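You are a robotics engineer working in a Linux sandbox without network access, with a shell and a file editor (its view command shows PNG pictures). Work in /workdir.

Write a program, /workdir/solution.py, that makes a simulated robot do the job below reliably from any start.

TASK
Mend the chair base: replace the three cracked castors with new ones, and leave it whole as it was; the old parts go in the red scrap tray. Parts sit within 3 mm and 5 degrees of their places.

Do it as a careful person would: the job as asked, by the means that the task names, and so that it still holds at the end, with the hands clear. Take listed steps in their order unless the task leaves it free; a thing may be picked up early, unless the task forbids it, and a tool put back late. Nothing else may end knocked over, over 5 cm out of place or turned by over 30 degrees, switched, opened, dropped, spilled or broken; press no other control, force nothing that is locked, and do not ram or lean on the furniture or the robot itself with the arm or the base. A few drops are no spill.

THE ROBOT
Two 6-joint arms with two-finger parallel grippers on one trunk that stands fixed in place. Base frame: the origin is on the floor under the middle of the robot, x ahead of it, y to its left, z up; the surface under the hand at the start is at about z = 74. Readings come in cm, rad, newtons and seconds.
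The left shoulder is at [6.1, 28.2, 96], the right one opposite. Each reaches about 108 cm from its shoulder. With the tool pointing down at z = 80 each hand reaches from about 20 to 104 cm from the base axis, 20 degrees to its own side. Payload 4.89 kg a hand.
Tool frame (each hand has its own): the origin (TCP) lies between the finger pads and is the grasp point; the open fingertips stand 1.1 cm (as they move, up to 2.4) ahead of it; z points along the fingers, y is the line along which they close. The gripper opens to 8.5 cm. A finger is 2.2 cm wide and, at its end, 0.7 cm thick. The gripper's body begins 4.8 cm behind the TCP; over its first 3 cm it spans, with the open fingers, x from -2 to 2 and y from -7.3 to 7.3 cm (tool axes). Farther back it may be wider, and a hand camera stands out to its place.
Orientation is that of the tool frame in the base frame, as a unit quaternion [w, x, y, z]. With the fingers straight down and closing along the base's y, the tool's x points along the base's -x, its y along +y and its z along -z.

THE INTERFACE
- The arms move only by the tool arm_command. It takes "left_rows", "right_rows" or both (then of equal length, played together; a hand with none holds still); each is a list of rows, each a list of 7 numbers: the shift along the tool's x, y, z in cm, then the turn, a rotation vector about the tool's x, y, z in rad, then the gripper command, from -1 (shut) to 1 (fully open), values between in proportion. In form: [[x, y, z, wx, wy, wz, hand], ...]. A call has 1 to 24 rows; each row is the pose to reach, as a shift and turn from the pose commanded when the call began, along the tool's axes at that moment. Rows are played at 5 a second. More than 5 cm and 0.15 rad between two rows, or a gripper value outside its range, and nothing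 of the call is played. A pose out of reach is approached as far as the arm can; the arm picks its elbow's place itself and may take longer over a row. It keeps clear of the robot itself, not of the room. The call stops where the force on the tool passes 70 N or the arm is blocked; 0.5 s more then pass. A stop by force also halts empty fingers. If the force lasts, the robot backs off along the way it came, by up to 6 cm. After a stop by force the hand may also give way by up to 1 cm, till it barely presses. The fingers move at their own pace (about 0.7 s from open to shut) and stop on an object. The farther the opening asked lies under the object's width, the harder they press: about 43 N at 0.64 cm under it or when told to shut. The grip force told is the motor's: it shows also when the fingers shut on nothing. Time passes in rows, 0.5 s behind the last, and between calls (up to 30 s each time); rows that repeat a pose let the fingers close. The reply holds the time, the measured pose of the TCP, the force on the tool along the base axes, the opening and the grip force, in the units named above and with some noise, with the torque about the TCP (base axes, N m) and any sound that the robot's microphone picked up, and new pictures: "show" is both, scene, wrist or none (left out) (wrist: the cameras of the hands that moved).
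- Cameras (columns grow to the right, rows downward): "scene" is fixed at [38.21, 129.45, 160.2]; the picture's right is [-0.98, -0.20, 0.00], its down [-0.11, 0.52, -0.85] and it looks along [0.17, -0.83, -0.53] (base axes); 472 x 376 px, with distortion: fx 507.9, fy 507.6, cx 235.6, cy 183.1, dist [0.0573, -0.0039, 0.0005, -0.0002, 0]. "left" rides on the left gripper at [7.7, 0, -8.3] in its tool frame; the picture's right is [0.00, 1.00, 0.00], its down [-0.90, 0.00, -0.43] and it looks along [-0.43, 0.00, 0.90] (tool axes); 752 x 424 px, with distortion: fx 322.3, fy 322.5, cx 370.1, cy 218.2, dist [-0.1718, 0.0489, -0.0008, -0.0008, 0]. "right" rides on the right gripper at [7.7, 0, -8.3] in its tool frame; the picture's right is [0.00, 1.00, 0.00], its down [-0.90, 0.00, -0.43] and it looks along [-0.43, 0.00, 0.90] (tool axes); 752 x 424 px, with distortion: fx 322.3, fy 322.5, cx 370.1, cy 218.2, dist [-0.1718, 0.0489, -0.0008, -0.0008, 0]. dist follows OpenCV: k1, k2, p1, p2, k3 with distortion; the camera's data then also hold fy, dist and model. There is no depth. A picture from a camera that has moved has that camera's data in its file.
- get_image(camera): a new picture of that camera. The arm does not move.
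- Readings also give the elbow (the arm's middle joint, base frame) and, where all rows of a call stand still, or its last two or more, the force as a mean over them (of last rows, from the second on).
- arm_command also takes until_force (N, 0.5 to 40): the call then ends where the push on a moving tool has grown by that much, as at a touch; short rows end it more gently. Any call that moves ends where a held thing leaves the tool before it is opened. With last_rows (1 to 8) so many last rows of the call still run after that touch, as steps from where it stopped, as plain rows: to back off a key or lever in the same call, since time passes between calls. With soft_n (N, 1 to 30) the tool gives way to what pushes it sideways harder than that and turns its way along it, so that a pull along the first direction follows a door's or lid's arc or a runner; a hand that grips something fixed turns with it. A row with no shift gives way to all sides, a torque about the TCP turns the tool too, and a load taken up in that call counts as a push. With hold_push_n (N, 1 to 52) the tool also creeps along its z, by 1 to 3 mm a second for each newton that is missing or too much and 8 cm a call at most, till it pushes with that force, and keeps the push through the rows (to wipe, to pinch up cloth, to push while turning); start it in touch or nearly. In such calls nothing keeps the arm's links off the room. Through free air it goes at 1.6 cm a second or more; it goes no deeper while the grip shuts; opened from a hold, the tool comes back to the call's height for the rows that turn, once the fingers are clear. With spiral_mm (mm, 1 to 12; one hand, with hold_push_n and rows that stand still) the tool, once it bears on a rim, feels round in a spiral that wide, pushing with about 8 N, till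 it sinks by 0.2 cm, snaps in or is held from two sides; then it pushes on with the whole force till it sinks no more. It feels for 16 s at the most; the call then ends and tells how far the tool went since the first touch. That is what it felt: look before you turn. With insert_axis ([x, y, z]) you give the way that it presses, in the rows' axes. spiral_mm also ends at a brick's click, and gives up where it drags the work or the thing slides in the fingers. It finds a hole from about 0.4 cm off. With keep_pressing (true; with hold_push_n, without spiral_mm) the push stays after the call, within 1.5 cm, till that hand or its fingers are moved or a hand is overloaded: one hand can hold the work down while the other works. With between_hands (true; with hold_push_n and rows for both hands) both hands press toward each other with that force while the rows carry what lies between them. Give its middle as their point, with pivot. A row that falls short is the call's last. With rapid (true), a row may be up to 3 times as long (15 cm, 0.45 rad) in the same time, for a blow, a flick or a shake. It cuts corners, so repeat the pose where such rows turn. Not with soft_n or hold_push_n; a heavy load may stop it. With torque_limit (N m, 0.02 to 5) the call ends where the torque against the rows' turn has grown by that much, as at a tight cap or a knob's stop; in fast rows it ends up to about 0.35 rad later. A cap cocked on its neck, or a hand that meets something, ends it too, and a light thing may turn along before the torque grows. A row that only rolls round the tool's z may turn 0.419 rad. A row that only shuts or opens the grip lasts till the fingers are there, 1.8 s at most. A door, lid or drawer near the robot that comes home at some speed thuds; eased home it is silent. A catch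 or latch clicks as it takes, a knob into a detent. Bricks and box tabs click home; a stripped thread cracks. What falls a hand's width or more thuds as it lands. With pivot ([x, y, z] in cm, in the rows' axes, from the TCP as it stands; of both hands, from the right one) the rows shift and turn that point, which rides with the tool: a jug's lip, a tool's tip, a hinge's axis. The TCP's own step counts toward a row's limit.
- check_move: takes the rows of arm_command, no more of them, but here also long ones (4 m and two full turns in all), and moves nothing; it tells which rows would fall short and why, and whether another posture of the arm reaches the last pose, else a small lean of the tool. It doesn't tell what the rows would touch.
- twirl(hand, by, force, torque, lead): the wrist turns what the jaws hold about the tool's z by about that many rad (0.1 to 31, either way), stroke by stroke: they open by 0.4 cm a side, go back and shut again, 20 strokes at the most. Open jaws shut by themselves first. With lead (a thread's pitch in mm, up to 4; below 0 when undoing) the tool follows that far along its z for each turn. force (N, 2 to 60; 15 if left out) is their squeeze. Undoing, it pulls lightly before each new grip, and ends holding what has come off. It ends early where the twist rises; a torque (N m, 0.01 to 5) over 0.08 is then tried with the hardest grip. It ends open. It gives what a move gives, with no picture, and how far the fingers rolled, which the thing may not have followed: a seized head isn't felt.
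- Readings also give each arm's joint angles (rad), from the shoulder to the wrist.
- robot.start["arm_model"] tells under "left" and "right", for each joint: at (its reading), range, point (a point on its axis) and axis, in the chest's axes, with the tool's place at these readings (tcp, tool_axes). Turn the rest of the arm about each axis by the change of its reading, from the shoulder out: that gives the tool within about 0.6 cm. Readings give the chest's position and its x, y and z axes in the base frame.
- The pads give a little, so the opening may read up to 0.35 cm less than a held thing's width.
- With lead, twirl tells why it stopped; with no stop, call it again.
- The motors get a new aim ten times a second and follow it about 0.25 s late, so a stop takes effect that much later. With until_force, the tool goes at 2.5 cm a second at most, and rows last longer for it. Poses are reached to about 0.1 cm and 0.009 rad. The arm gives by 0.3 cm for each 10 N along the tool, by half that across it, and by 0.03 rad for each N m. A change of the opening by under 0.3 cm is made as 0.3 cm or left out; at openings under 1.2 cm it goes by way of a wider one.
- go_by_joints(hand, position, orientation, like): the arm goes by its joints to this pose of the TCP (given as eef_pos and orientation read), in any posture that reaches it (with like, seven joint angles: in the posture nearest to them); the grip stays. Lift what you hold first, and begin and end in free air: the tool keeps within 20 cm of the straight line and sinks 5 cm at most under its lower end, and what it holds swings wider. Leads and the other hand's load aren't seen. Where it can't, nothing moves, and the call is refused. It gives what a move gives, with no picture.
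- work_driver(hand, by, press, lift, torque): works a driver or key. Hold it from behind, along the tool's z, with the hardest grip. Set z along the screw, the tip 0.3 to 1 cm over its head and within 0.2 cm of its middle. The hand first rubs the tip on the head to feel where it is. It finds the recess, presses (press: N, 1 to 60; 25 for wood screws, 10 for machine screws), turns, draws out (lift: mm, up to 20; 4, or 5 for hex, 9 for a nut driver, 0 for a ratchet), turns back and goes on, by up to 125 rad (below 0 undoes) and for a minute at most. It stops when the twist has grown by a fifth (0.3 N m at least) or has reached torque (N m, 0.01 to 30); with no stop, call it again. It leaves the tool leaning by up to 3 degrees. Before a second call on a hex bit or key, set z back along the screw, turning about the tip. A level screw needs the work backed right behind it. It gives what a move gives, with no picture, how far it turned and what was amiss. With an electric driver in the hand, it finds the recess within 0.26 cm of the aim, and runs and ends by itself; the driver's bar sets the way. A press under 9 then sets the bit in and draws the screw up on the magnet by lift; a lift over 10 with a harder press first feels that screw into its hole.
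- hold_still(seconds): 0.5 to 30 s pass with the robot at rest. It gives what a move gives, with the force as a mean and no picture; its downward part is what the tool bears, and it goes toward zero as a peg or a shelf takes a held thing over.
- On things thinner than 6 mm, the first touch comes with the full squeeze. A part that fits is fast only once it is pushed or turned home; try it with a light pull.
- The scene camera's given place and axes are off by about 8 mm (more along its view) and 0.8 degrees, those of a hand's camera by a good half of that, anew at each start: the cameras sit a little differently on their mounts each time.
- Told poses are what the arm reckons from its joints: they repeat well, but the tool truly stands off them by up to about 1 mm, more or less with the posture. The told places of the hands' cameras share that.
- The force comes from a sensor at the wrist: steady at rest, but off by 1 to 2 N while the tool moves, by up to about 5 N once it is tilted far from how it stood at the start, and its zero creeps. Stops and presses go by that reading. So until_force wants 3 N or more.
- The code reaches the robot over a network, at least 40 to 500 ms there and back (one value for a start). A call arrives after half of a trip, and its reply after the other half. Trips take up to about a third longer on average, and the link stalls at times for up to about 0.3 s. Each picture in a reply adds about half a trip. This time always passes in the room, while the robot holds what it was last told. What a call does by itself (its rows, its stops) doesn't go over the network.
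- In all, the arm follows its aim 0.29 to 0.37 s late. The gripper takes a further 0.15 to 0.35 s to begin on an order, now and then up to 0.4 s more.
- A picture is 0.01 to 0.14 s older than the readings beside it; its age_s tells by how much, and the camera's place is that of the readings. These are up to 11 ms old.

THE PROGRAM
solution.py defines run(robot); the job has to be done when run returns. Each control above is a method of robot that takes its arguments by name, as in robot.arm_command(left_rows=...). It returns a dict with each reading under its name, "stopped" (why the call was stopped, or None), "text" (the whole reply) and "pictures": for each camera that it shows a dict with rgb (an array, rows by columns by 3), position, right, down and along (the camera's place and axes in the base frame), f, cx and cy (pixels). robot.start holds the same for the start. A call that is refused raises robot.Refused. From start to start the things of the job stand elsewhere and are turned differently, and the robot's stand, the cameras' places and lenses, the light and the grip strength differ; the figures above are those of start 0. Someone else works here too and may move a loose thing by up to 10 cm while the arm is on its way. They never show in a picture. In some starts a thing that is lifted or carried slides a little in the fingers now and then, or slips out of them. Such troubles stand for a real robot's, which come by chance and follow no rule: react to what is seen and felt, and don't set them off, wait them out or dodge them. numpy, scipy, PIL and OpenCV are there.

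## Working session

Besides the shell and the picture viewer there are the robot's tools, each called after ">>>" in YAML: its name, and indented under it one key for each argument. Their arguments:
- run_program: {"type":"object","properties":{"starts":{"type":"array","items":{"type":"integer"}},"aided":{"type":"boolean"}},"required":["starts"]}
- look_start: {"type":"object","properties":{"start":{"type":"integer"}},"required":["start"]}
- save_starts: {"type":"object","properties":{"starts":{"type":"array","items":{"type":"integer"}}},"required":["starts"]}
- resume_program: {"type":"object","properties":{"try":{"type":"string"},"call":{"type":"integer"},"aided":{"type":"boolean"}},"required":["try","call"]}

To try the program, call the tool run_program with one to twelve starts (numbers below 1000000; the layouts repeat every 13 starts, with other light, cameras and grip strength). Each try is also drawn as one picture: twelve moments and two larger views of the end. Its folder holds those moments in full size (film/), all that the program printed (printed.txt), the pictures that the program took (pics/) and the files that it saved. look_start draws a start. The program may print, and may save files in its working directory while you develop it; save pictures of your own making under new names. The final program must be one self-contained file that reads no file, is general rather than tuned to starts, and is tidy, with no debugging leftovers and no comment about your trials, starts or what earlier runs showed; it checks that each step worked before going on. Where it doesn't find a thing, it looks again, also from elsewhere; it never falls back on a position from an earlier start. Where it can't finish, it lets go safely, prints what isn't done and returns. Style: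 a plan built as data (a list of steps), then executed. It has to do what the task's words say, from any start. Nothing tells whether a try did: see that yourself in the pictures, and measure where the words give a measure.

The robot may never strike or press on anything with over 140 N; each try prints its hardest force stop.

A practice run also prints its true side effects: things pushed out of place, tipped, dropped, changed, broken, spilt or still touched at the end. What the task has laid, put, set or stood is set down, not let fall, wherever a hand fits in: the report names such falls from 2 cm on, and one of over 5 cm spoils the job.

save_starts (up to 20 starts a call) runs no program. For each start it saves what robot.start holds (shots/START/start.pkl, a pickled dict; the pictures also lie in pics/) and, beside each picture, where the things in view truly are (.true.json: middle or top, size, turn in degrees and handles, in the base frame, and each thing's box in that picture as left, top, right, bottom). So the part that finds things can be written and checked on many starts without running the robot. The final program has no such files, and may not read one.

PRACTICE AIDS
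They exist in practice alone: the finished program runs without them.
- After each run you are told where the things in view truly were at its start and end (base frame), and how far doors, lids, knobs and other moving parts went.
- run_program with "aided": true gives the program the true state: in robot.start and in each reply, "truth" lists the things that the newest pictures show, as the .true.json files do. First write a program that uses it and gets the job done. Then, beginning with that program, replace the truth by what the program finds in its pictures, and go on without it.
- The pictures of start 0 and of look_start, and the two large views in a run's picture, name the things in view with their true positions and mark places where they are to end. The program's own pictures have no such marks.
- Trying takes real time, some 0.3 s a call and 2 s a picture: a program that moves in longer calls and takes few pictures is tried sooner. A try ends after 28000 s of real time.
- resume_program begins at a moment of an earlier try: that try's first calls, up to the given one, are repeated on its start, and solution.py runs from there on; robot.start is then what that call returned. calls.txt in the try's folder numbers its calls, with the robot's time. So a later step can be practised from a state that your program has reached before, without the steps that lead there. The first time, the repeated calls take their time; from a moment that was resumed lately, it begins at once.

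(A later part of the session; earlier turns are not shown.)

```bash
cd /workdir && cat src/c_world.py
```

```text
# ------------------------------------------------------- what is on the bench

AGREEMENT = {"base": 0.55, "tray": 0.85, "block": 0.6, "new": 0.55, "cracked": 0.3}
FLAT = [spin(z=yaw) @ spin(x=side) for side in (90, -90) for yaw in range(0, 360, 30)]
ON_RIMS = [spin(z=yaw) @ spin(y=51) for yaw in range(0, 360, 30)]
ANY_WAY = [spin(z=yaw) @ spin(x=lean) @ spin(y=tilt)
           for yaw in range(0, 360, 30) for lean in (-45, 0, 45) for tilt in range(0, 360, 60)]

Bench = namedtuple("Bench", "near far right left")


class Socket:
    """The end of a leg: where its hole is, what sits in it and whether that is pressed home."""

    def __init__(self, number, base):
        self.number, self.base = number, base
        self.castor, self.fast, self.heading = None, False, 0.0

    @property
    def mouth(self):
        return (self.base.pose @ spin(z=72 * self.number) @ shift(LEG_LENGTH, 0, SOCKET_TOP))[:3, 3]

    @property
    def mended(self):
        return self.holds("new") and self.fast

    def holds(self, kind):
        return self.castor is not None and self.castor.kind == kind

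    def seat(self, yaw):
        """The pose of a castor that sits home with this heading."""
        return shift(*self.mouth) @ spin(z=yaw) @ shift(TRAIL, 0, STEM_TIP - STEM_LENGTH)


class World:
    """What the pictures have shown so far."""

    def __init__(self):
        self.base, self.held, self.bench = None, None, None
        self.sockets, self.loose, self.props = [], [], {}

    @property
    def top(self):
        return self.base.place[2] if self.base else BENCH_ABOUT

    @property
    def scene(self):
        things = [self.base, *self.props.values(), *self.loose, *(socket.castor for socket in self.sockets)]
        return [thing for thing in things if thing]

    @property
    def missing(self):
        """The kinds of which fewer are known than there are."""
        known = [thing.kind for thing in (*self.scene, self.held) if thing]
        return [kind for kind, number in NUMBERS.items() if known.count(kind) < number]

    def in_tray(self, castor):
        if "tray" not in self.props:
            return False
        x, y, z = placed(inv(self.props["tray"].pose), castor.place)[0]
        return abs(x) < TRAY_HALF[0] - 1.5 and abs(y) < TRAY_HALF[1] - 1.5 and z < 6.5

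    def on_bench(self, x, y, margin):
        near, far, right, left = self.bench
        return (x > near + margin) & (x < far - margin) & (y > right + margin) & (y < left - margin)

    def obstacles(self, without=None):
        """What the arms keep clear of: the things, the trunk, and whatever stands round the bench."""
        solids = solids_of(thing for thing in self.scene if thing is not without) + [TRUNK]
        if self.bench:
            near, far, right, left = self.bench
            high = self.top + 27
            solids += [box((far + 3, -200, 0), (200, 200, high + 20)), box((near + 8, left + 12, 0), (200, 200, high)),
                       box((near + 8, -200, 0), (200, right - 12, high))]
        return solids

    def votes(self, shots, colours, height, ignored):
        layers = [sum(shot.share[colour] for colour in colours) for shot in shots]
        return from_above(shots, layers, [shot.beside(ignored) for shot in shots], self.top + height)

    def find_base(self, shots):
        """Look for a small red knob with five dark legs round it."""
        red, _ = self.votes(shots, ["red"], 8.5, [])
        for x, y in peaks(disc_mean(red, 2.5) - 1.5 * disc_mean(red, 6.0), 0.1, 6.0, 5):
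            base = Thing("base", shift(x, y, BENCH_ABOUT))
            matcher = Matcher(base, shots, [])
            base.pose = matcher.search([base.pose @ spin(z=yaw) for yaw in range(0, 72, 4)], ON_BENCH * 1.5, 2)
            if matcher.in_view > 0.6 and matcher.agreement(base.pose) > AGREEMENT["base"]:
                self.base = base
                self.sockets = [Socket(number, base) for number in range(5)]
                return True
        return False

    def calibrate(self, shots):
        """The base, seen from many sides, gives its own pose and the cameras' mounts."""
        eyes = list(dict.fromkeys(shot.eye for shot in shots))
        leeway = {self.base: (2, 2, 1, 0, 0, 3)}
        fit_edges(shots, [self.base], leeway, (14, 8, 4), eyes)
        self.read_sockets(shots)
        fit_edges(shots, self.scene, leeway, (3, 2), eyes)
        taken = [socket for socket in self.sockets if socket.castor]
        headings = np.array([self.measure_heading(socket, shots) for socket in taken])
        for socket, own in zip(taken, headings):
            others = wrapped(headings - own)
            socket.heading = own + np.median(others[abs(others) < 8])
            socket.castor.pose, socket.fast = socket.seat(socket.heading), True

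    def measure_heading(self, socket, shots):
        fit_edges(shots, self.scene, {socket.castor: (0.3, 0.3, 0.1, 0, 0, 8)}, (6, 3, 2))
        return heading(socket.castor.pose)

    def read_sockets(self, shots):
        """Tell what stands in each socket in view, unless a castor is known to be fast in it."""
        for socket in self.sockets:
            if socket.fast:
                continue
            before, socket.castor, readings = socket.castor, None, []
            for kind in set(CASTORS) & set(self.missing):
                matcher = Matcher(Thing(kind, socket.seat(socket.heading)), shots, self.scene)
                if matcher.in_view > 1.2:
                    yaw = max(socket.heading + np.arange(0, 360, 6), key=lambda a: matcher.score(socket.seat(a)))
                    readings.append((matcher.agreement(socket.seat(yaw)) - AGREEMENT[kind], kind, yaw))
            if not readings:
                socket.castor = before
            elif max(readings)[0] > -0.1:
                _, kind, yaw = max(readings)
                socket.castor = Thing(kind, socket.seat(yaw))

    def map_bench(self, shots):
        """Find the edges of the bench top round the base, and the foot of the leaflet on it."""
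        plain, _ = self.votes(shots, ["bench"], 0.0, self.scene)
        plain = cv2.erode((plain > 0.7).astype(np.uint8), np.ones((5, 5), np.uint8))
        _, patches = cv2.connectedComponents(plain)
        under_base = np.hypot(MAP_X - self.base.place[0], MAP_Y - self.base.place[1]) < LEG_LENGTH
        top = np.isin(patches, patches[under_base & (plain > 0)])
        lengthwise, crosswise = np.ma.array(MAP_X, mask=~top), np.ma.array(MAP_Y, mask=~top)
        self.bench = Bench(np.percentile(lengthwise.min(axis=1).compressed(), 20) - 1.5,
                           np.percentile(lengthwise.max(axis=1).compressed(), 80) + 1.5,
                           np.percentile(crosswise.min(axis=0).compressed(), 20) - 1.5,
                           np.percentile(crosswise.max(axis=0).compressed(), 80) + 1.5)

        light, seen = from_above(shots, [shot.colour.min(axis=2) for shot in shots],
                                 [shot.beside(self.scene) for shot in shots], self.top)
        behind, before = np.roll(light, -2, axis=1), np.roll(light, 1, axis=1)
        foot = ramp(behind - before, 0.1, 0.3) * (behind > 0.8) * (np.roll(seen, 1, axis=1) > 0.9)
        foot = (foot * self.on_bench(MAP_X, MAP_Y, 0) * (MAP_X > self.base.place[0])).astype(np.float32)
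        lines = []
        for yaw in range(-30, 31):
            dx, dy = np.round(42 * 16 * spin(z=yaw)[:2, 1]).astype(int)
            line = cv2.line(np.zeros((87, 87), np.float32), (688 - dx, 688 - dy), (688 + dx, 688 + dy), 1, 1, 8, 4)
            _, best, _, cell = cv2.minMaxLoc(cv2.filter2D(foot, -1, line / line.sum()))
            lines.append((best, cell, yaw))
        best, cell, yaw = max(lines)
        if best > 0.45:
            place = MAP_CORNER + MAP_CELL * np.array(cell)
            self.props["leaflet"] = Thing("leaflet", shift(*place, self.top) @ spin(z=yaw))

    def polish(self, thing, shots):
        """Fit a thing to the edges; a castor that lies about flat is taken to lie quite flat."""
        scene = list(dict.fromkeys([*self.scene, thing]))
        if thing.kind not in CASTORS:
            fit_edges(shots, scene, {thing: (0.5, 0.5, 0, 0, 0, 3)}, (10, 5, 3))
            return
        fit_edges(shots, scene, {thing: (0.5, 0.5, 0.5, 10, 10, 10)}, (6, 3))
        axle = thing.pose[:3, 1] * np.sign(thing.pose[2, 1])
        if axle[2] > np.cos(np.radians(7)):
            sunk = self.top + HALF_AXLE - thing.place[2]
            thing.pose = nudged(thing.pose, np.r_[0, 0, sunk * (sunk > -0.25), np.degrees(np.cross(axle, UP))])
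            fit_edges(shots, scene, {thing: (0.3, 0.3, 0, 0, 0, 10)}, (4, 2))

    def confirm(self, thing, shots):
        """Whether a thing still lies where it was; None where the shots don't show that place."""
        matcher = Matcher(thing, shots, self.scene)
        if matcher.in_view < 0.4:
            return None
        before = thing.pose
        if matcher.agreement(before) > 0.1:
            self.polish(thing, shots)
            if thing.kind in CASTORS:
                turned = matcher.stem_search(thing.pose)
                if not close(turned, thing.pose, 1, 20) and matcher.score(turned) > matcher.score(thing.pose) + 25:
                    thing.pose = turned
                    self.polish(thing, shots)
            if matcher.agreement(thing.pose) > AGREEMENT[thing.kind]:
                return True
        thing.pose = before
        return False

    def find_prop(self, kind, shots):
        votes, _ = self.votes(shots, [SHAPES[kind].parts[0].colour], 2.5, self.scene)
        for x, y in peaks(disc_mean(votes * self.on_bench(MAP_X, MAP_Y, 0), 12.0), 0.1, 12.0, 5):
            thing = Thing(kind, shift(x, y, self.top))
            seeds = [thing.pose @ spin(z=yaw) for yaw in range(0, 180, 10)]
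            for _ in range(2):
                thing.pose = Matcher(thing, shots, self.scene).search(seeds, ON_BENCH * (2, 2, 0, 0, 0, 6))
                seeds = [thing.pose]
            if self.confirm(thing, shots):
                self.props[kind] = thing
                return

    def find_castors(self, kind, shots):
        """Add the castors of a kind that the shots show, the likeliest first, till none is missing."""
        colours, least = (["blue"], 0.2) if kind == "new" else (["warm", "dark"], 0.4)
        votes, seen = self.votes(shots, colours, 3.3, [t for t in self.scene if t.kind not in ("tray", "block")])
        votes = disc_mean(votes * (seen > 1.5), 2.5) * self.on_bench(MAP_X, MAP_Y, 0 if kind == "new" else 4)
        for x, y in peaks(votes, least, 4.0, 8):
            if kind not in self.missing:
                return
            castor = Thing(kind, shift(x, y, self.top + 3.3))
            matcher = Matcher(castor, shots, self.scene)
            if matcher.in_view < 1.2:
                continue
            flat = matcher.search([shift(x, y, self.top + HALF_AXLE) @ way for way in FLAT], ON_BENCH * STRIDES)
            castor.pose = matcher.stem_search(matcher.climb(flat, STRIDES * (1, 1, 1, 0, 0, 0), 3))
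            if matcher.agreement(castor.pose) < 0.85:
                leaning = matcher.search([shift(*castor.place) @ way for way in ANY_WAY], STRIDES, 5)
                castor.pose = max(castor.pose, matcher.stem_search(leaning), key=matcher.score)
            apart = all(norm(castor.place - other.place) > 4.0 for other in self.loose)
            if apart and self.confirm(castor, shots) and self.could_lie(castor):
                self.loose.append(castor)

    def could_lie(self, castor):
        """A loose castor rests on something and is sunk into nothing."""
        ground = box((0, -200, 0), (200, 200, self.top))
        gap = clearance(placed_balls(castor.pose, CASTOR_BALLS), solids_of(self.scene) + [ground])
        rests = -1.0 < gap < (3.5 if "block" in self.missing else 1.0)
        return rests and self.on_bench(*castor.place[:2], 0) and castor.place[2] > self.top + 1.8

    def update(self, shots):
        """Drop the loose things that are no longer in their places, and look for what is missing."""
        for castor in list(self.loose):
            if self.confirm(castor, shots) is False:
                self.loose.remove(castor)
        for kind in ("tray", "block"):
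            if kind in self.props and self.confirm(self.props[kind], shots) is False:
                del self.props[kind]
        self.read_sockets(shots)
        for kind in self.missing:
            (self.find_castors if kind in CASTORS else self.find_prop)(kind, shots)
```

```bash
cd /workdir && cat src/d_arm.py src/e_plan.py
```

```text
# ------------------------------------------------------------------- the arms

UPPER_ARM, FOREARM, WRIST_ASIDE, WRIST_AHEAD, WRIST_TO_TOOL = 42.5, 39.2, 13.4, 10.0, 24.2
TRUNK = box((-10, -52, 0), (18, 52, 103))
HAND_BALLS = np.array([(0, -2, -6.9, 2.3), (0, 2, -6.9, 2.3), (0, 0, -11.2, 4.5), (0, 0, -15, 4.7), (0, 0, -20, 5),
                       (0, 0, -26, 5), (-4, 0, -10.2, 2.7), (5, 0, -12, 2.3), (8.3, -1.1, -9.9, 2.5), (8.3, 1.1, -9.9, 2.5)])
CASTOR_BALLS = np.array([(2.2 * np.cos(a), y, 2.2 * np.sin(a), 0.3) for y in (-2.05, 0, 2.05) for a in np.radians(range(0, 360, 30))]
                        + [(-TRAIL, 0, z, radius) for z, radius in ((-1.5, 0.9), (-2.5, 0.9), (-4, 0.55), (-5, 0.55))])


def fingertip(opening):
    """How far the fingertips stand ahead of the tool's origin."""
    return np.sqrt(5.715 ** 2 - (opening / 2 - 0.49) ** 2) - 3.2


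def hand_balls(opening, grasp=None):
    """The hand, and the castor that it holds in this grasp, in the tool frame."""
    half, tip = opening / 2, fingertip(opening)
    finger = [(0.75, half + 0.35, tip - 0.35, 0.42), (0.6, half + 0.5, tip - 1.3, 0.58),
              (0.55, half + 0.6, tip - 2.3, 0.68), (0.5, half + 0.7, tip - 3.3, 0.78),
              (1.0, half + 0.7, tip - 4.6, 1.0), (0.6, half + 2.4, tip - 5.3, 1.15),
              (1.0, half / 2 + 1.0, tip - 6.6, 1.0), (0.6, half / 2 + 4.2, tip - 7.2, 1.15)]
    fingers = [(a * x, b * y, z, radius) for x, y, z, radius in finger for a in (-1, 1) for b in (-1, 1)]
    load = [] if grasp is None else placed_balls(inv(grasp), CASTOR_BALLS)
    return np.array([*HAND_BALLS, *fingers, *load])


def hand_parts(opening, grasp=None):
    """What the fingers, and the castor that they hold in this grasp, hide from the hand's camera."""
    half, tip = opening / 2, fingertip(opening)
    pad = [(1.2, half - 0.2, tip), (1.2, half + 1, tip), (1.3, half - 0.2, tip - 4), (1.3, half + 1.8, tip - 4)]
    link = [(1.6, half, tip - 4), (1.6, half + 2.6, tip - 4.7), (1.8, half / 2, tip - 6.5), (1.6, half + 3.5, tip - 6.5)]
    pieces = [np.array([(a * x, side * y, z) for x, y, z in piece for a in (-1, 1)])
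              for piece in (pad, link) for side in (-1, 1)]
    if grasp is not None:
        pieces += [placed(inv(grasp), 1.1 * part.points) for part in SHAPES["new"].parts]
    return [Part(points, "dark") for points in pieces]


def line(start, end, stride=1.0):
    """Poses along the straight way, without the first."""
    step = between(start, end)
    count = int(max(norm(step[:3]) / stride, norm(step[3:]) / 6)) + 1
    return np.array([nudged(start, step * number / count) for number in range(1, count + 1)])


def raised(pose, height):
    return shift(z=height) @ pose


class Arm:
    """One arm: its geometry, its last readings and the calls that move it."""

    def __init__(self, robot, hand):
        self.robot, self.hand, self.reply = robot, hand, robot.start
        self.side = 1 if hand == "left" else -1
        self.shoulder = np.add(robot.start["chest position"], robot.start["arm_model"][hand]["point"][0])
        self.parked = shift(28, 70 * self.side, 112) @ spin(z=60 * self.side) @ DOWN
        self.eye = Eye(robot.start["pictures"][hand])
        self.opening = FULL_OPENING     # as last ordered
        self.grasp = None               # the tool's pose in the frame of the castor that it holds

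    def reading(self, name):
        return np.array(self.reply[f"{self.hand}_{name}"], float)

    @property
    def pose(self):
        pose = shift(*self.reading("eef_pos"))
        pose[:3, :3] = Rotation.from_quat(np.roll(self.reading("orientation"), -1)).as_matrix()
        return pose

    @property
    def width(self):
        return min(float(self.reading("grip_width")), FULL_OPENING)

    def angles(self, tools):
        """For a stack of tool poses: the shoulder's swing and the wrist's pitch, bend and roll."""
        x, y, _ = (tools[:, :3, 3] - WRIST_TO_TOOL * tools[:, :3, 2] - self.shoulder).T
        swing = np.arctan2(y, x) + self.side * np.arcsin(WRIST_ASIDE / np.maximum(np.hypot(x, y), WRIST_ASIDE))
        local = Rotation.from_euler("z", -swing[:, None]) * Rotation.from_matrix((tools @ DOWN)[:, :3, :3])
        return np.degrees(np.c_[swing, local.as_euler("YXZ")])

    def posture(self, tools):
        """For a stack of tool poses: the strain (1 and more is out of reach), and balls round wrist and forearm."""
        angles = self.angles(tools)
        swing, pitch = np.radians(angles[:, :1]), np.radians(angles[:, 1:2])
        out = np.c_[np.cos(swing), np.sin(swing), 0 * swing]
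        wrist = tools[:, :3, 3] - WRIST_TO_TOOL * tools[:, :3, 2]
        knuckle = wrist - WRIST_AHEAD * (np.cos(pitch) * out - np.sin(pitch) * UP)
        cuff = knuckle + self.side * WRIST_ASIDE * np.cross(UP, out)
        ahead, above = ((cuff - self.shoulder) * out).sum(axis=1), cuff[:, 2] - self.shoulder[2]
        stretch = np.hypot(ahead, above)
        lift = np.arctan2(above, ahead) + np.arccos(np.clip(
            (stretch ** 2 + UPPER_ARM ** 2 - FOREARM ** 2) / (2 * stretch * UPPER_ARM), -1, 1))
        elbow = self.shoulder + UPPER_ARM * (np.cos(lift)[:, None] * out + np.sin(lift)[:, None] * UP)
        centres = [(wrist + knuckle) / 2, *np.linspace(knuckle, cuff, 3, endpoint=False), *np.linspace(cuff, elbow, 8)[:6]]
        balls = np.dstack([np.stack(centres, axis=1), np.full((len(tools), len(centres)), 5.0)])
        strain = np.max([ramp(stretch, 74, 80), ramp(stretch, 26, 18), ramp(ahead, 16, 8),
                         ramp(norm((wrist - self.shoulder)[:, :2], axis=1), 28, 21),
                         *ramp(abs(angles[:, 1:] + (15, 0, 0)), np.array([55, 42, 155]), np.array([85, 62, 170])).T], axis=0)
        return strain, balls

    def room(self, tools, balls, solids, top):
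        """For a stack of tool poses: the gap that hand and arm leave; -9 where the arm can't take the pose."""
        strain, links = self.posture(tools)
        hand = placed_balls(tools, balls)
        body, forearm = hand[:, :len(HAND_BALLS), None], links[:, None, 5:]
        folded = (norm(body[..., :3] - forearm[..., :3], axis=-1) - body[..., 3]).min(axis=(1, 2)) < 5.5
        whole = np.concatenate([hand, links], axis=1)
        over_bench = (whole[..., 2] - whole[..., 3]).min(axis=1) - top
        return np.where((strain >= 1) | folded, -9.0, np.minimum(clearance(whole, solids), 2.5 * over_bench))

    def sweep(self, start, end, stride):
        """Poses along the straight way, with the wrist's joints turning evenly."""
        first, last = self.angles(np.array([start, end]))
        count = int(max(norm(end[:3, 3] - start[:3, 3]) / stride, abs(last - first).sum() / 7)) + 1
        poses = []
        for part in np.arange(1, count + 1) / count:
            swing, pitch, bend, roll = first + part * (last - first)
            place = start[:3, 3] + part * (end[:3, 3] - start[:3, 3])
            poses.append(shift(*place) @ spin(z=swing) @ spin(y=pitch) @ spin(x=bend) @ spin(z=roll) @ DOWN)
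        return np.array(poses)

    def command(self, steps, **options):
        """Play steps (cm and degrees in the base's axes), each counted from where the call begins."""
        axes, grip = self.pose[:3, :3], 2 * self.opening / FULL_OPENING - 1
        rows = [np.r_[step[:3] @ axes, np.radians(step[3:]) @ axes, grip].tolist() for step in steps]
        try:
            self.reply = self.robot.arm_command(**{f"{self.hand}_rows": rows}, **options)
        except self.robot.Refused as refusal:
            raise Setback(f"a move was refused: {refusal}") from refusal
        if self.grasp is not None and (self.width < 4.0 or "left the" in str(self.reply["stopped"])):
            raise Setback("the castor slipped in the fingers")

    def follow(self, poses, **options):
        """Go through poses that lie a row apart; False if something stopped the arm."""
        for first in range(0, len(poses), 24):
            some, start = poses[first:first + 24], self.pose
            self.command([between(start, pose) for pose in some], **options)
            if self.reply["stopped"] or not close(self.pose, some[-1], 1.0, 2.5):
                return False
        return True

    def go(self, *legs, **options):
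        for poses in legs:
            if not self.follow(poses, **options):
                raise Setback(f"the {self.hand} arm was held up on its way")

    def settle(self, pose):
        """Take out what is left between the tool and a pose close by."""
        for _ in range(3):
            if not close(self.pose, pose, 0.06, 0.4):
                self.go([*line(self.pose, pose), pose])

    def nudge(self, offset=(0, 0, 0)):
        """Move the ordered place a little, and give the mean force there."""
        self.command([np.r_[offset, 0, 0, 0]] * 4)
        return self.reading("mean force" if f"{self.hand}_mean force" in self.reply else "force")

    def grip(self, opening):
        self.opening = opening
        self.command([np.zeros(6)] * 2)

    def shot(self, picture=None):
        picture = picture or self.robot.get_image(camera=self.hand)["pictures"][self.hand]
        return Shot(picture, self.eye, self.pose, hand_parts(self.width, self.grasp))


# -------------------------------------------------------------- planning moves
# A grasp is the tool's pose in the castor's frame, a goal a pose that the
# castor may be given.  Both come as Choices with a cost.

Choice = namedtuple("Choice", "pose cost")
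Move = namedtuple("Move", "arm castor grasp goal")

GAPE = 6.6          # the fingers' opening on the way to a castor and from it
STANDOFF = 7.0      # how far short of a grasp the hand stops to look
LEAST_GAP = 0.25


def across_wheels(side, tilt, azimuth):
    """The fingers close on the treads, slanting in from one face toward the stem's side."""
    return spin(y=azimuth) @ spin(z=90 * side) @ spin(y=-90 - tilt) @ spin(z=180) @ shift(z=-0.5)


def by_faces(lean, flip, back):
    """The fingers close along the axle, near the stem's line."""
    return shift(-0.8, 0, -0.3) @ spin(y=-lean) @ DOWN @ spin(z=flip) @ shift(z=-back)


FACE_GRASPS = [Choice(by_faces(lean, flip, 0.8), abs(lean - 25) / 50 + flip / 180)
               for lean in range(-125, 126, 15) for flip in (0, 180)]
FITTING_GRASPS = FACE_GRASPS + [
    Choice(across_wheels(side, tilt, azimuth), abs(tilt - 40) / 40 + abs(azimuth - 32) / 60)
    for side in (-1, 1) for tilt in (20, 30, 40, 48) for azimuth in (24, 36, 48, 60)]
ALL_GRASPS = FITTING_GRASPS + [
    Choice(across_wheels(side, tilt, azimuth + turn), 0.3 + abs(tilt) / 60) for side in (-1, 1)
    for tilt in range(-30, 61, 15) for azimuth in (24, 42, 60, 80) for turn in (0, 180)]
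PRESSING_GRASPS = [by_faces(0, flip, 0) for flip in (0, 180)]


class Planner:
    """Chooses hands, grasps and ways that keep clear of what the world holds."""

    def __init__(self, world, arms):
        self.world, self.arms = world, arms
        self.failed = []    # tool poses that were tried in vain

    def is_clear(self, arm, start, poses, balls, solids, gap=LEAST_GAP):
        """Whether a way keeps the gap, or at least gets no tighter than where it starts."""
        room = arm.room(np.array([start, *poses]), balls, solids, self.world.top)
        return room[-1] > -9 and room[1:].min() >= min(gap, room[0] - 0.1)

    def route(self, arm, start, end, balls, solids):
        """Up, across and down, as low as is clear: a list of legs, or None."""
        for height, inward in product((0, 13, 16, 20, 25, 31, 38), (0.0, 0.8)):
            corners = []
            for pose in (start, end):
                home = (arm.shoulder - pose[:3, 3]) * (1, 1, 0)
                rise = max(self.world.top + height - pose[2, 3], 0.0)
                corners.append(shift(*rise * (UP + inward * home / norm(home))) @ pose)
            if arm.room(np.array(corners), balls, solids, self.world.top).min() < 1.5:
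                continue
            across = arm.sweep(*corners, 3.0)
            if (self.is_clear(arm, corners[0], across, balls, solids, 1.5)
                    and self.is_clear(arm, start, line(start, corners[0]), balls, solids)
                    and self.is_clear(arm, end, line(end, corners[1]), balls, solids)):
                legs = (start, line(start, corners[0], 2.0)), (corners[0], across), (corners[1], line(corners[1], end, 2.0))
                return [poses for first, poses in legs if not close(first, poses[-1], 0.05, 0.3)]
        return None

    def way_out(self, arm, start, end, balls, solids):
        """A route that may begin with a short, low slide from under something."""
        slides = [shift(z=0.8)] + [shift(*placed(spin(z=yaw), np.array([far, 0, 0.8]))[0])
                                   for far in (2.5, 5, 8) for yaw in range(0, 360, 45)]
        for slide in slides:
            poses = line(start, slide @ start, 0.5)
            if self.is_clear(arm, start, poses, balls, solids):
                legs = self.route(arm, poses[-1], end, balls, solids)
                if legs is not None:
                    return [poses, *legs]
        return None

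    def costs(self, arm, tools, solids):
        """What speaks against each pose as one to grip or let go in; inf where the arm can't."""
        result = np.full(len(tools), np.inf)
        strain = np.maximum(arm.posture(tools)[0], arm.posture(raised(tools, 4.0))[0])
        room = np.where(strain < 1, 9.0, -9.0)
        for opening, back in ((GAPE, 0), (4.8, 0), (GAPE, 2), (GAPE, 4.5), (GAPE, STANDOFF)):
            left = room > LEAST_GAP
            if left.any():
                gaps = arm.room(tools[left] @ shift(z=-back), hand_balls(opening), solids, self.world.top)
                room[left] = np.minimum(room[left], gaps)
        for index in np.flatnonzero(room > LEAST_GAP):
            tried = sum(close(tools[index], pose, 3.0, 25) for pose in self.failed)
            result[index] = strain[index] + 2 * ramp(room[index], 1.0, LEAST_GAP) + 2 * tried
        return result

    def pairings(self, arm, castor, grasps, goals):
        """(cost, move) for the better ways to bring a castor in one of these grasps to one of the goals."""
        pairs = list(product(grasps, goals))
        if not pairs:
            return []
        tools = np.array([goal.pose @ grasp.pose for grasp, goal in pairs])
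        prices = np.array([grasp.cost + goal.cost for grasp, goal in pairs])
        strain = arm.posture(tools)[0]
        order = [index for index in np.argsort(prices + strain) if strain[index] < 1 and tools[index, 2, 2] < 0]
        solids, found = self.world.obstacles(castor), []
        for first in range(0, len(order), 200):
            batch = order[first:first + 200]
            if len(found) > 5 and min(cost for cost, _ in found) < prices[batch[0]] + strain[batch[0]]:
                break
            for index, cost in zip(batch, prices[batch] + self.costs(arm, tools[batch], solids)):
                if cost < np.inf:
                    found.append((cost, Move(arm, castor, *(choice.pose for choice in pairs[index]))))
        return found

    def moves(self, castors, grasps, goals):
        """Moves that take one of the castors to one of the goals, the best first."""
        found = []
        for arm, castor in product(self.arms, castors):
            costs = self.costs(arm, castor.pose @ np.array([g.pose for g in grasps]), self.world.obstacles(castor))
            possible = [Choice(grasp.pose, grasp.cost + cost) for grasp, cost in zip(grasps, costs) if cost < np.inf]
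            found += self.pairings(arm, castor, possible, goals)
        blocked = []
        for _, move in sorted(found, key=lambda entry: entry[0]):
            tool = move.castor.pose @ move.grasp
            if sum(np.array_equal(tool, pose) for pose in blocked) > 1:
                continue
            if self.is_passable(move):
                yield move
            else:
                blocked.append(tool)

    def is_passable(self, move):
        arm, tool = move.arm, move.castor.pose @ move.grasp
        if self.route(arm, arm.parked, tool @ shift(z=-STANDOFF), hand_balls(GAPE), self.world.obstacles()) is None:
            return False
        if any(socket.castor is move.castor for socket in self.world.sockets):
            tool = raised(tool, STEM_LENGTH + 0.6)
        return self.way_out(arm, tool, self.hover(move.goal) @ move.grasp, hand_balls(5.0, move.grasp),
                            self.world.obstacles(move.castor)) is not None

    def hover(self, goal):
        """Where a castor waits for a last look before it is lowered to a goal."""
        return raised(goal, STEM_LENGTH + 1.8 if goal[2, 3] > self.world.top + SOCKET_TOP else 7.5)

    def socket_goals(self, socket):
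        return [Choice(socket.seat(socket.heading + turn), abs(turn) / 600) for turn in range(-170, 181, 10)]

    def tray_goals(self):
        """Poses on the tray's floor; its corners come first, which leaves room for the next castor."""
        tray = self.world.props["tray"]
        local = np.array([shift(x, y, TRAY_FLOOR + WHEEL_RADIUS) @ way
                          for x in np.arange(-5, 5.1, 1.0) for y in np.arange(-8.4, 8.5, 1.2) for way in ON_RIMS])
        balls = placed_balls(local, CASTOR_BALLS)
        inside = (abs(balls[..., :2]) + balls[..., 3:] < np.subtract(TRAY_HALF, 1.0)).all(axis=(1, 2))
        poses, inmost = tray.pose @ local[inside], abs(balls[inside][..., :2]).min(axis=1)
        middle = abs(placed(local[inside], np.array([[0, 0, -1.5]]))[:, 0, :2])
        gaps = clearance(placed_balls(poses, CASTOR_BALLS), self.world.obstacles(tray))
        costs = 3 - 0.15 * inmost.sum(axis=1) - 0.2 * middle.sum(axis=1)
        return [Choice(pose, cost) for pose, cost, gap in zip(poses, costs, gaps) if gap > 0.7]

    def bench_goals(self, castor):
        """Poses in which a castor can be laid down on free parts of the bench."""
        world = self.world
        spots = np.dstack([MAP_X, MAP_Y, np.full_like(MAP_X, world.top + 4), 0 * MAP_X])[:, :, None]
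        free = np.minimum(clearance(spots, world.obstacles(castor)), 15.0) * world.on_bench(MAP_X, MAP_Y, 9)
        worth = (free > 9) * (free - np.hypot(MAP_X - castor.place[0], MAP_Y - castor.place[1]) / 20 - abs(MAP_X - 55) / 20)
        return [Choice(shift(x, y, world.top + height) @ way, 0.2 * rank)
                for rank, (x, y) in enumerate(peaks(worth, 1.0, 10.0, 6))
                for ways, height in ((FLAT, HALF_AXLE), (ON_RIMS, WHEEL_RADIUS)) for way in ways]
```

```bash
cd /workdir && cat src/f_job.py; cat dev/tail.py
```

```text
# -------------------------------------------------------------------- the job
# A view is (x, y, z of the point looked at; the tool's yaw and lean; the camera's
# distance).  Points count from the hub's foot; the right arm mirrors y and yaw.

SURVEY = [(-8, 22, 0, 0, 10, 48), (-5, 40, 0, -25, 0, 45), (-8, 8, 6, -90, 0, 30),
          (-8, 0, 6, 0, -10, 32), (-10, 12, 6, 80, 10, 30)]
WIDER_SURVEY = [(-12, 45, 0, 70, -10, 40), (15, 20, 0, 60, -20, 42), (20, 8, 0, -20, -40, 42),
                (12, 25, 0, -90, -10, 42), (-12, 35, 0, -80, -10, 40), (-12, 15, 0, 0, -25, 36)]
OVERVIEWS = [(62, 15, 0, 0, 0, 55), (55, 30, 0, -60, -10, 55), (70, 10, 0, 0, -25, 55)]
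GLANCES = [(0, -25), (-70, -5), (70, -5), (0, 0), (0, -45), (-70, -40), (70, -40)]
SEARCH = [(0, 0), (0.3, 0), (-0.3, 0), (0, 0.3), (0, -0.3), (0.6, 0), (-0.6, 0),
          (0.4, 0.35), (-0.4, -0.35), (0.4, -0.35), (-0.4, 0.35)]
ATTEMPTS = 7

Step = namedtuple("Step", "words action arguments", defaults=[()])


def viewpoint(target, yaw, lean, distance):
    """The tool's pose that has the hand camera look at a point."""
    camera, along = np.array([7.7, 0, -8.3]), np.array([-0.43, 0, 0.903])
    return shift(*target) @ spin(z=yaw) @ spin(y=lean) @ DOWN @ shift(*(-camera - distance * along))


class Job:
    def __init__(self, robot):
        self.robot, self.world = robot, World()
        self.arms = [Arm(robot, "left"), Arm(robot, "right")]
        self.arm = self.arms[0]     # the one at work; the other is parked
        self.planner = Planner(self.world, self.arms)

    # ---- getting about

    def travel(self, arm, end):
        for other in self.arms:
            if other is not arm and end is not arm.parked:
                self.park(other)
                self.arm = arm
        balls, solids = hand_balls(arm.width, arm.grasp), self.world.obstacles()
        legs = self.planner.route(arm, arm.pose, end, balls, solids)
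        if legs is None:
            legs = self.planner.way_out(arm, arm.pose, end, balls, solids)
        if legs is None:
            raise Setback(f"the {arm.hand} arm has no clear way")
        arm.go(*legs)

    def park(self, arm):
        if not close(arm.pose, arm.parked, 3.0, 10):
            self.travel(arm, arm.parked)

    def back_off(self, arm):
        """Open the fingers and draw them away along themselves."""
        arm.grasp = self.world.held = None
        arm.grip(GAPE)
        arm.go(line(arm.pose, arm.pose @ shift(z=-STANDOFF)))

    # ---- looking

    def shots_from(self, arm, poses):
        """A shot from each of the poses that the arm can get to."""
        for pose in poses:
            balls = hand_balls(arm.width, arm.grasp)
            if self.planner.route(arm, arm.parked, pose, balls, self.world.obstacles()) is not None:
                self.travel(arm, pose)
                yield arm.shot()

    def tour(self, views, origin):
        for arm in sorted(self.arms, key=lambda arm: arm is not self.arm):
            arm.opening = FULL_OPENING
            yield from self.shots_from(arm, [viewpoint(origin + (x, y * arm.side, z), yaw * arm.side, lean, distance)
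                                             for x, y, z, yaw, lean, distance in views])

    def glances(self, arm, place):
        """Shots of one place from several sides."""
        x, y, _ = place - arm.shoulder
        target, swing = (*place[:2], self.world.top), np.degrees(np.arctan2(y, x))
        poses = [viewpoint(target, swing + yaw, lean, 36) @ shift(x=-3) for yaw, lean in GLANCES]
        return list(islice(self.shots_from(arm, poses), 4))

    def survey(self):
        """Find the base, what sits in it and what lies round it."""
        world = self.world
        if not world.base and not world.find_base([arm.shot() for arm in self.arms]):
            if not any(world.find_base([shot]) for shot in self.tour(OVERVIEWS, BENCH_ABOUT * UP)):
                raise Setback("the chair base is not in sight")
        views = SURVEY + WIDER_SURVEY * bool(world.bench)
        shots = list(self.tour(views, world.base.place))
        world.calibrate(shots)
        world.map_bench(shots)
        if not all(socket.castor for socket in world.sockets):
            raise Setback("not every castor on the base could be made out")
        world.update(shots)
        self.find_missing(NUMBERS, [WIDER_SURVEY, SURVEY])

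    def find_missing(self, kinds, tours=(SURVEY, WIDER_SURVEY)):
        shots = []
        for views in tours:
            if set(kinds) & set(self.world.missing):
                self.lay_aside()
                shots += self.tour(views, self.world.base.place)
                self.world.update(shots)

    def measure_grasp(self, arm, shot):
        """Fit the held castor to a shot, in the ways in which it can slide between the pads."""
        axle = inv(arm.grasp)[:3, 1]
        by_treads = abs(axle[1]) < 0.5
        frame = spin(y=np.degrees(np.arctan2(axle[0], axle[2])) * by_treads)
        leeway = np.array([0.4, 0.03, 0.4, 0.3, 6, 8 if by_treads else 0.3])
        shots, known = [shot.of_hand(frame)], inv(arm.grasp @ frame)
        castor = Thing(self.world.held.kind, known)
        centred = Matcher(castor, shots, []).climb(known, leeway * (1, 0, not by_treads, 0, 0, 0), 3)
        fits = []
        for seed in [known] + [centred @ spin(y=turn) for turn in (0, -12, 12, -25, 25)]:
            castor.pose = seed
            support = fit_edges(shots, [castor], {castor: leeway}, (12, 6, 3, 2), stems=True)
            fits.append((support * (1.03 if close(castor.pose, known, 0.2, 3) else 1.0), castor.pose))
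        arm.grasp = inv(frame @ max(fits, key=lambda fit: fit[0])[1])

    # ---- handling castors

    def take_hold(self, arm, castor, grasp):
        """Go to a castor, look whether it is still there, and close the fingers on it."""
        arm.opening, planned = GAPE, castor.pose
        self.travel(arm, castor.pose @ grasp @ shift(z=-STANDOFF))
        if castor in self.world.loose:
            shots = [arm.shot()]
            if self.world.confirm(castor, shots) is False or not close(castor.pose, planned, 0.7, 12):
                raise Setback("the castor no longer lies as it did")
        tool = castor.pose @ grasp
        self.planner.failed.append(tool)
        arm.settle(tool @ shift(z=-STANDOFF))
        arm.go(line(arm.pose, tool), until_force=8)
        arm.settle(tool)
        arm.grip(0.0)
        if not 4.3 < arm.width < 5.3:
            raise Setback("the fingers did not close on the wheels")
        self.planner.failed.pop()

    def pick_up(self, move):
        arm, castor, world = move.arm, move.castor, self.world
        self.take_hold(arm, castor, move.grasp)
        if castor in world.loose:
            world.loose.remove(castor)
        else:
            self.pull_out(arm, next(socket for socket in world.sockets if socket.castor is castor))
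        arm.grasp, world.held = move.grasp, castor
        self.measure_grasp(arm, arm.shot())

    def pull_out(self, arm, socket):
        start, socket.fast = arm.pose, False
        for _ in range(8):
            arm.nudge(0.3 * UP)
            if arm.pose[2, 3] > start[2, 3] + 0.45:
                break
        socket.castor = None
        arm.go(line(arm.pose, raised(start, STEM_LENGTH + 0.6), 0.4))
        if arm.width < 4.3:
            raise Setback("the castor did not come out")

    def fetch(self, castors, grasps, goals):
        """Pick up one of the castors so that it can be taken to a goal, by way of the bench if need be."""
        if self.world.held:
            if self.goal_in_reach(goals) is not None:
                return
            castors = [self.world.held, *castors]
            self.lay_aside()
        for _ in range(3):
            move = next(self.planner.moves(castors, grasps, goals), None)
            if move:
                return self.pick_up(move)
            self.shift_closer(castors, grasps, goals)
        raise Setback("no grasp leads to the castor's place")

    def shift_closer(self, castors, grasps, goals):
        """Lay one of the castors where a hand can take it on to a goal."""
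        for castor in castors:
            lies = castor.pose
            for move in list(islice(self.planner.moves([castor], ALL_GRASPS, self.planner.bench_goals(castor)), 25)):
                castor.pose = move.goal
                helps = any(self.planner.moves([castor], grasps, goals))
                castor.pose = lies
                if helps:
                    self.pick_up(move)
                    return self.set_down([Choice(move.goal @ spin(y=turn), abs(turn)) for turn in (0, -5, 5)])
        raise Setback("no castor can be got hold of")

    def goal_in_reach(self, goals):
        """The best of the goals for the castor as it is held now."""
        arm, planner = self.arm, self.planner
        found = planner.pairings(arm, self.world.held, [Choice(arm.grasp, 0.0)], goals)
        balls, solids = hand_balls(arm.width, arm.grasp), self.world.obstacles()
        for _, move in sorted(found, key=lambda entry: entry[0])[:6]:
            if planner.way_out(arm, arm.pose, planner.hover(move.goal) @ arm.grasp, balls, solids) is not None:
                return move.goal
        return None

    def carry(self, goals):
        """Bring the held castor over the best goal and see how it sits in the hand there."""
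        arm = self.arm
        for _ in range(3):
            goal, grasp = self.goal_in_reach(goals), arm.grasp
            if goal is None:
                break
            self.travel(arm, self.planner.hover(goal) @ grasp)
            shot = arm.shot()
            self.measure_grasp(arm, shot)
            if close(arm.grasp, grasp, 0.4, 5):
                return goal, shot
        raise Setback("the castor can't be brought to its place as it is held")

    def set_down(self, goals):
        """Lower the held castor till it touches, and let go."""
        arm, world, castor = self.arm, self.world, self.world.held
        goal, shot = self.carry(goals)
        castor.pose = goal
        if world.in_tray(castor):
            tray = world.props["tray"]
            planned = tray.pose
            if world.confirm(tray, [shot]) is False or not close(tray.pose, planned, 0.7, 4):
                raise Setback("the tray no longer stands where it did")
        tool = goal @ arm.grasp
        self.planner.failed.append(tool)
        arm.settle(self.planner.hover(goal) @ arm.grasp)
        arm.go(line(arm.pose, raised(tool, 1.2)), until_force=5)
        if arm.follow(line(arm.pose, raised(tool, -1.0), 0.12), until_force=4):
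            raise Setback("the castor found nothing to rest on")
        self.planner.failed.pop()
        world.loose.append(castor)
        self.back_off(arm)
        if world.confirm(castor, [arm.shot()]) is False:
            raise Setback("the castor did not stay where it was laid")

    def lay_aside(self):
        if self.world.held:
            self.world.held.pose = self.arm.pose @ inv(self.arm.grasp)
            self.set_down(self.planner.bench_goals(self.world.held))

    def feel_in(self, arm, seated):
        """Lower the stem with a light push, giving way sideways; how far it stays short of home."""
        bias, force = arm.nudge(), np.zeros(3)
        for _ in range(26):
            short = arm.pose[2, 3] - seated[2, 3]
            if force[2] > 4.5 and (norm(force[:2]) < 1.0 or short < 0.5):
                break
            inside = short < STEM_LENGTH - 0.5 and force[2] < 2
            sink = 0.3 if inside and short > 0.35 else np.clip(0.025 * (6 - force[2]), 0.0, 0.12)
            force = arm.nudge([*np.clip(0.02 * force[:2], -0.1, 0.1), -sink]) - bias
            if short < -0.7:
                break
        return arm.pose[2, 3] - seated[2, 3]

    def push_home(self, arm, limit):
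        """Push down in small steps till the stem snaps in or the force gets to the limit; then ease off."""
        bias, start = arm.nudge(), arm.pose
        for _ in range(14):
            push = (arm.nudge(-0.25 * UP) - bias)[2]
            snapped = "snap" in str(arm.reply.get("heard"))
            if snapped or push > limit or arm.pose[2, 3] < start[2, 3] - 0.6:
                break
        for _ in range(4):
            if push > 2.0:
                push = (arm.nudge(0.03 * push * UP) - bias)[2]
        return bias

    def holds_fast(self, arm, bias):
        """Try the castor with a light pull."""
        for steps in range(1, 7):
            pull = (bias - arm.nudge(0.1 * UP))[2]
            if pull > 4.0:
                break
        arm.nudge(-min(0.1 * steps, 0.03 * pull if pull > 4.0 else 1.0) * UP)
        return pull > 4.0

    # ---- the steps of the plan

    def scrap(self, socket=None):
        """Take the socket's cracked castor, and any that lies about, to the tray."""
        world = self.world
        while True:
            self.find_missing(["tray", "cracked"])
            if "tray" not in world.props:
                raise Setback("the scrap tray is not in sight")
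            castors = [c for c in world.loose if c.kind == "cracked" and not world.in_tray(c)]
            if socket and socket.holds("cracked"):
                castors = castors or [socket.castor]
            if not castors and not world.held:
                return
            goals = self.planner.tray_goals()
            self.fetch(castors, FACE_GRASPS, goals)
            self.set_down(goals)

    def stand(self, socket):
        """Stand a new castor in the socket."""
        world, goals = self.world, self.planner.socket_goals(socket)
        self.find_missing(["new"])
        if socket.holds("new"):
            return
        if socket.castor:
            raise Setback("the cracked castor is still in the socket")
        self.fetch([castor for castor in world.loose if castor.kind == "new"], FITTING_GRASPS, goals)
        arm, castor = self.arm, world.held
        goal, _ = self.carry(goals)
        self.planner.failed.append(goal @ arm.grasp)
        for along, across in SEARCH:
            seated = goal @ shift(across, along, 0) @ arm.grasp
            arm.go(line(arm.pose, raised(seated, STEM_LENGTH + 0.35), 0.4), until_force=5)
            arm.settle(raised(seated, STEM_LENGTH + 0.35))
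            short = self.feel_in(arm, seated)
            if abs(short) < 0.6:
                break
            arm.go(line(arm.pose, raised(arm.pose, STEM_LENGTH + 0.7 - short), 0.4))
            self.measure_grasp(arm, arm.shot())
        else:
            raise Setback("the stem did not find the hole")
        self.planner.failed.pop()
        arm.nudge(0.12 * UP)
        castor.pose, socket.castor = goal, castor
        self.back_off(arm)

    def press(self, socket):
        """Take the standing castor from above, turn it as the old one was turned and press it home."""
        self.stand(socket)
        if socket.fast:
            return
        castor, planner = socket.castor, self.planner
        yaw, solids, options = heading(castor.pose), self.world.obstacles(castor), []
        turn = wrapped(socket.heading - yaw)
        for arm, grasp, by in product(self.arms, PRESSING_GRASPS, (turn, turn - np.copysign(360, turn))):
            yaws = np.linspace(yaw, yaw + by, int(abs(by) / 6) + 2)
            tools = np.array([raised(socket.seat(angle), 0.15) @ grasp for angle in yaws])
            if arm.room(tools, hand_balls(5.0), solids, self.world.top).min() > LEAST_GAP:
                cost = planner.costs(arm, tools[[0, -1]], solids).sum() + abs(by) / 180 + (arm is not self.arm)
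                options.append((cost, arm, grasp, tools))
        cost, arm, grasp, tools = min(options, key=lambda option: option[0], default=(np.inf,) * 4)
        if cost == np.inf:
            raise Setback("no hand can get at the castor from above")
        castor.pose = raised(socket.seat(yaw), 0.1)
        self.take_hold(arm, castor, grasp)
        arm.go(tools)
        arm.settle(tools[-1])
        castor.pose = socket.seat(socket.heading)
        socket.fast = self.holds_fast(arm, self.push_home(arm, 55))
        self.back_off(arm)
        if not socket.fast:
            raise Setback("the castor did not snap in")

    def withdraw(self):
        self.lay_aside()
        for arm in sorted(self.arms, key=lambda arm: arm is not self.arm):
            self.park(arm)

    def recover(self):
        """After a setback: get the hand free, and look afresh at the place where it happened."""
        arm = self.arm
        place = arm.pose[:3, 3]
        if arm.grasp is None or arm.width < 4.0:
            self.back_off(arm)
            arm.opening = FULL_OPENING
        shots = self.glances(arm, place) if self.world.bench else []
        if shots:
            self.world.update(shots)

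    def carry_out(self, plan):
        """Do the steps in turn, each with several attempts; True if all of them worked."""
        troubled, done = False, []
        for step in plan:
            for _ in range(ATTEMPTS):
                try:
                    if troubled:
                        self.recover()
                    step.action(self, *step.arguments)
                    troubled = False
                    break
                except Setback as setback:
                    print(f"{step.words}: {setback}")
                    troubled = True
            print(f"{'NOT DONE' if troubled else 'done'}: {step.words}")
            done.append(not troubled)
        return all(done)


def mending_plan(world):
    """Old castors out first, which leaves the most room; then the new ones in, from right to left."""
    sockets = sorted((socket for socket in world.sockets if not socket.mended), key=lambda socket: socket.mouth[1])
    plan = [Step(f"scrap the cracked castor of leg {socket.number + 1}", Job.scrap, (socket,))
            for socket in sockets if socket.holds("cracked")]
    for socket in sockets:
        plan += [Step(f"stand a new castor in leg {socket.number + 1}", Job.stand, (socket,)),
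                 Step(f"press the castor of leg {socket.number + 1} home", Job.press, (socket,))]
    return plan


def run(robot):
    job = Job(robot)
    if job.carry_out([Step("survey the bench", Job.survey)]):
        job.carry_out(mending_plan(job.world))
    job.carry_out([Step("take the hands away", Job.withdraw)])


# ======================= development hooks =======================
import time as _time, pickle as _pickle, traceback as _tb
np.set_printoptions(precision=2, suppress=True, linewidth=200)
_log = open("log.txt", "w"); _state = dict(n=0, calls=0, truth=None, job=None); _t0 = _time.time()
def _L(*a):
    print(f"[c{_state['calls']} p{_state['n']} {_time.time()-_t0:.0f}s]", *a, file=_log, flush=True)
def _overlay(shot, scene):
    im = (255*np.clip(shot.colour/1.5, 0, 1)**.6).astype(np.uint8)
    for t, p, px, rim in shot.labels(scene)[1]:
        cv2.polylines(im, [(px[rim]*16).astype(np.int32)], True, (0, 255, 0), 1, cv2.LINE_AA, 4)
    return im[..., ::-1]
def _shot(self):
    r = self.robot.get_image(camera=self.hand); _state['n'] += 1; _state['calls'] += 1; _state['truth'] = r.get('truth')
    w = _state['job'].world
    pic = dict(r["pictures"][self.hand]); pic['rgb'] = cv2.imencode('.png', pic['rgb'])[1]
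    _pickle.dump(dict(pic=pic, cam=self.hand, tool=self.pose, width=self.width, grasp=self.grasp, mount=self.eye.mount, wb=self.eye.bench_colour,
                      truth=r.get('truth'), base=w.base and w.base.pose, bench=w.bench and tuple(w.bench), held=w.held and w.held.kind, props={k: t.pose for k, t in w.props.items()},
                      loose=[(t.kind, t.pose) for t in w.loose], sockets=[(k.castor and (k.castor.kind, k.castor.pose), k.fast) for k in w.sockets]), open(f"shot_{_state['n']:03d}.pkl", "wb"))
    return Shot(r["pictures"][self.hand], self.eye, self.pose, hand_parts(self.width, self.grasp))
Arm.shot = _shot
def _wrap(cls, name, after=None, before=None):
    f = getattr(cls, name)
    def g(self, *a, **k):
        b = before(self, *a, **k) if before else None
        t = _time.time()
        try: r = f(self, *a, **k)
        except Setback as e:
            if not hasattr(e, 'seen'):
                e.seen = 1; _L('SETBACK', e, '<', ' '.join(x.name for x in _tb.extract_stack()[-14:] + _tb.extract_tb(e.__traceback__) if x.name != 'g'))
            raise
        if after: after(self, r, b, *a, **k)
        return r
    setattr(cls, name, g)
def _err(kind, pose):
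    c = placed(pose, np.array([-.19, 0, -1.5]))[0]
    ts = [t for t in _state['truth'] or [] if t['name'] == dict(new='blue castor', cracked='cracked castor')[kind]]
    if not ts: return ''
    t = min(ts, key=lambda t: norm(c-t['centre']))
    return f"err {c-t['centre']} tilt {np.degrees(np.arccos(pose[2,2])):.1f}/{t['tilt']}"
def _mg(self, r, b, arm, shot):
    pose = shot.tool @ inv(arm.grasp)
    _L('grasp', self.world.held.kind, 'w', arm.width, 'change', between(inv(b), inv(arm.grasp)), _err(self.world.held.kind, pose))
    cv2.imwrite(f"held_{_state['n']:03d}.jpg", _overlay(shot, [self.world.base, Thing(self.world.held.kind, pose)])[80:480, 200:700])
_wrap(Job, 'measure_grasp', _mg, lambda self, arm, shot: arm.grasp)
_wrap(Job, '__init__', lambda self, *a: _state.update(job=self))
def _cmd(self, steps, **k):
    _state['calls'] += 1
    try: _command(self, steps, **k)
    finally:
        r = self.reply
        _L('   .', self.hand[0], len(steps), self.pose[:3, 3], 'F', self.reading('force'), 'w', self.width, r.get('heard', ''), str(r['stopped'] or '')[:200])
_command = Arm.command; Arm.command = _cmd
_wrap(Job, 'pick_up', None, lambda self, m: _L('PICK', m.arm.hand, m.castor.kind, m.castor.place, 'toolz', m.grasp[:3, 2], 'goal', m.goal[:3, 3], round(heading(m.goal))))
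_wrap(Job, 'feel_in', lambda self, r, b, arm, seated: _L('FEEL short', round(r, 2), 'off', (arm.pose-seated)[:2, 3]))
_wrap(Job, 'holds_fast', lambda self, r, *a: _L('FAST', r))
_wrap(World, 'confirm', lambda self, r, b, t, shots: _L('confirm', t.kind, t.place, r, between(b, t.pose), _err(t.kind, t.pose) if t.kind in CASTORS else ''), lambda self, t, shots: t.pose)
_wrap(World, 'update', lambda self, *a: _L('UPDATE missing', self.missing, [(t.kind, t.place) for t in self.loose], [k.castor and k.castor.kind for k in self.sockets]))
for _n in ('survey', 'scrap', 'stand', 'press', 'recover', 'withdraw', 'shift_closer', 'inspect'):
    if hasattr(Job, _n): _wrap(Job, _n, None, lambda self, *a, _n=_n: _L('==', _n))
```

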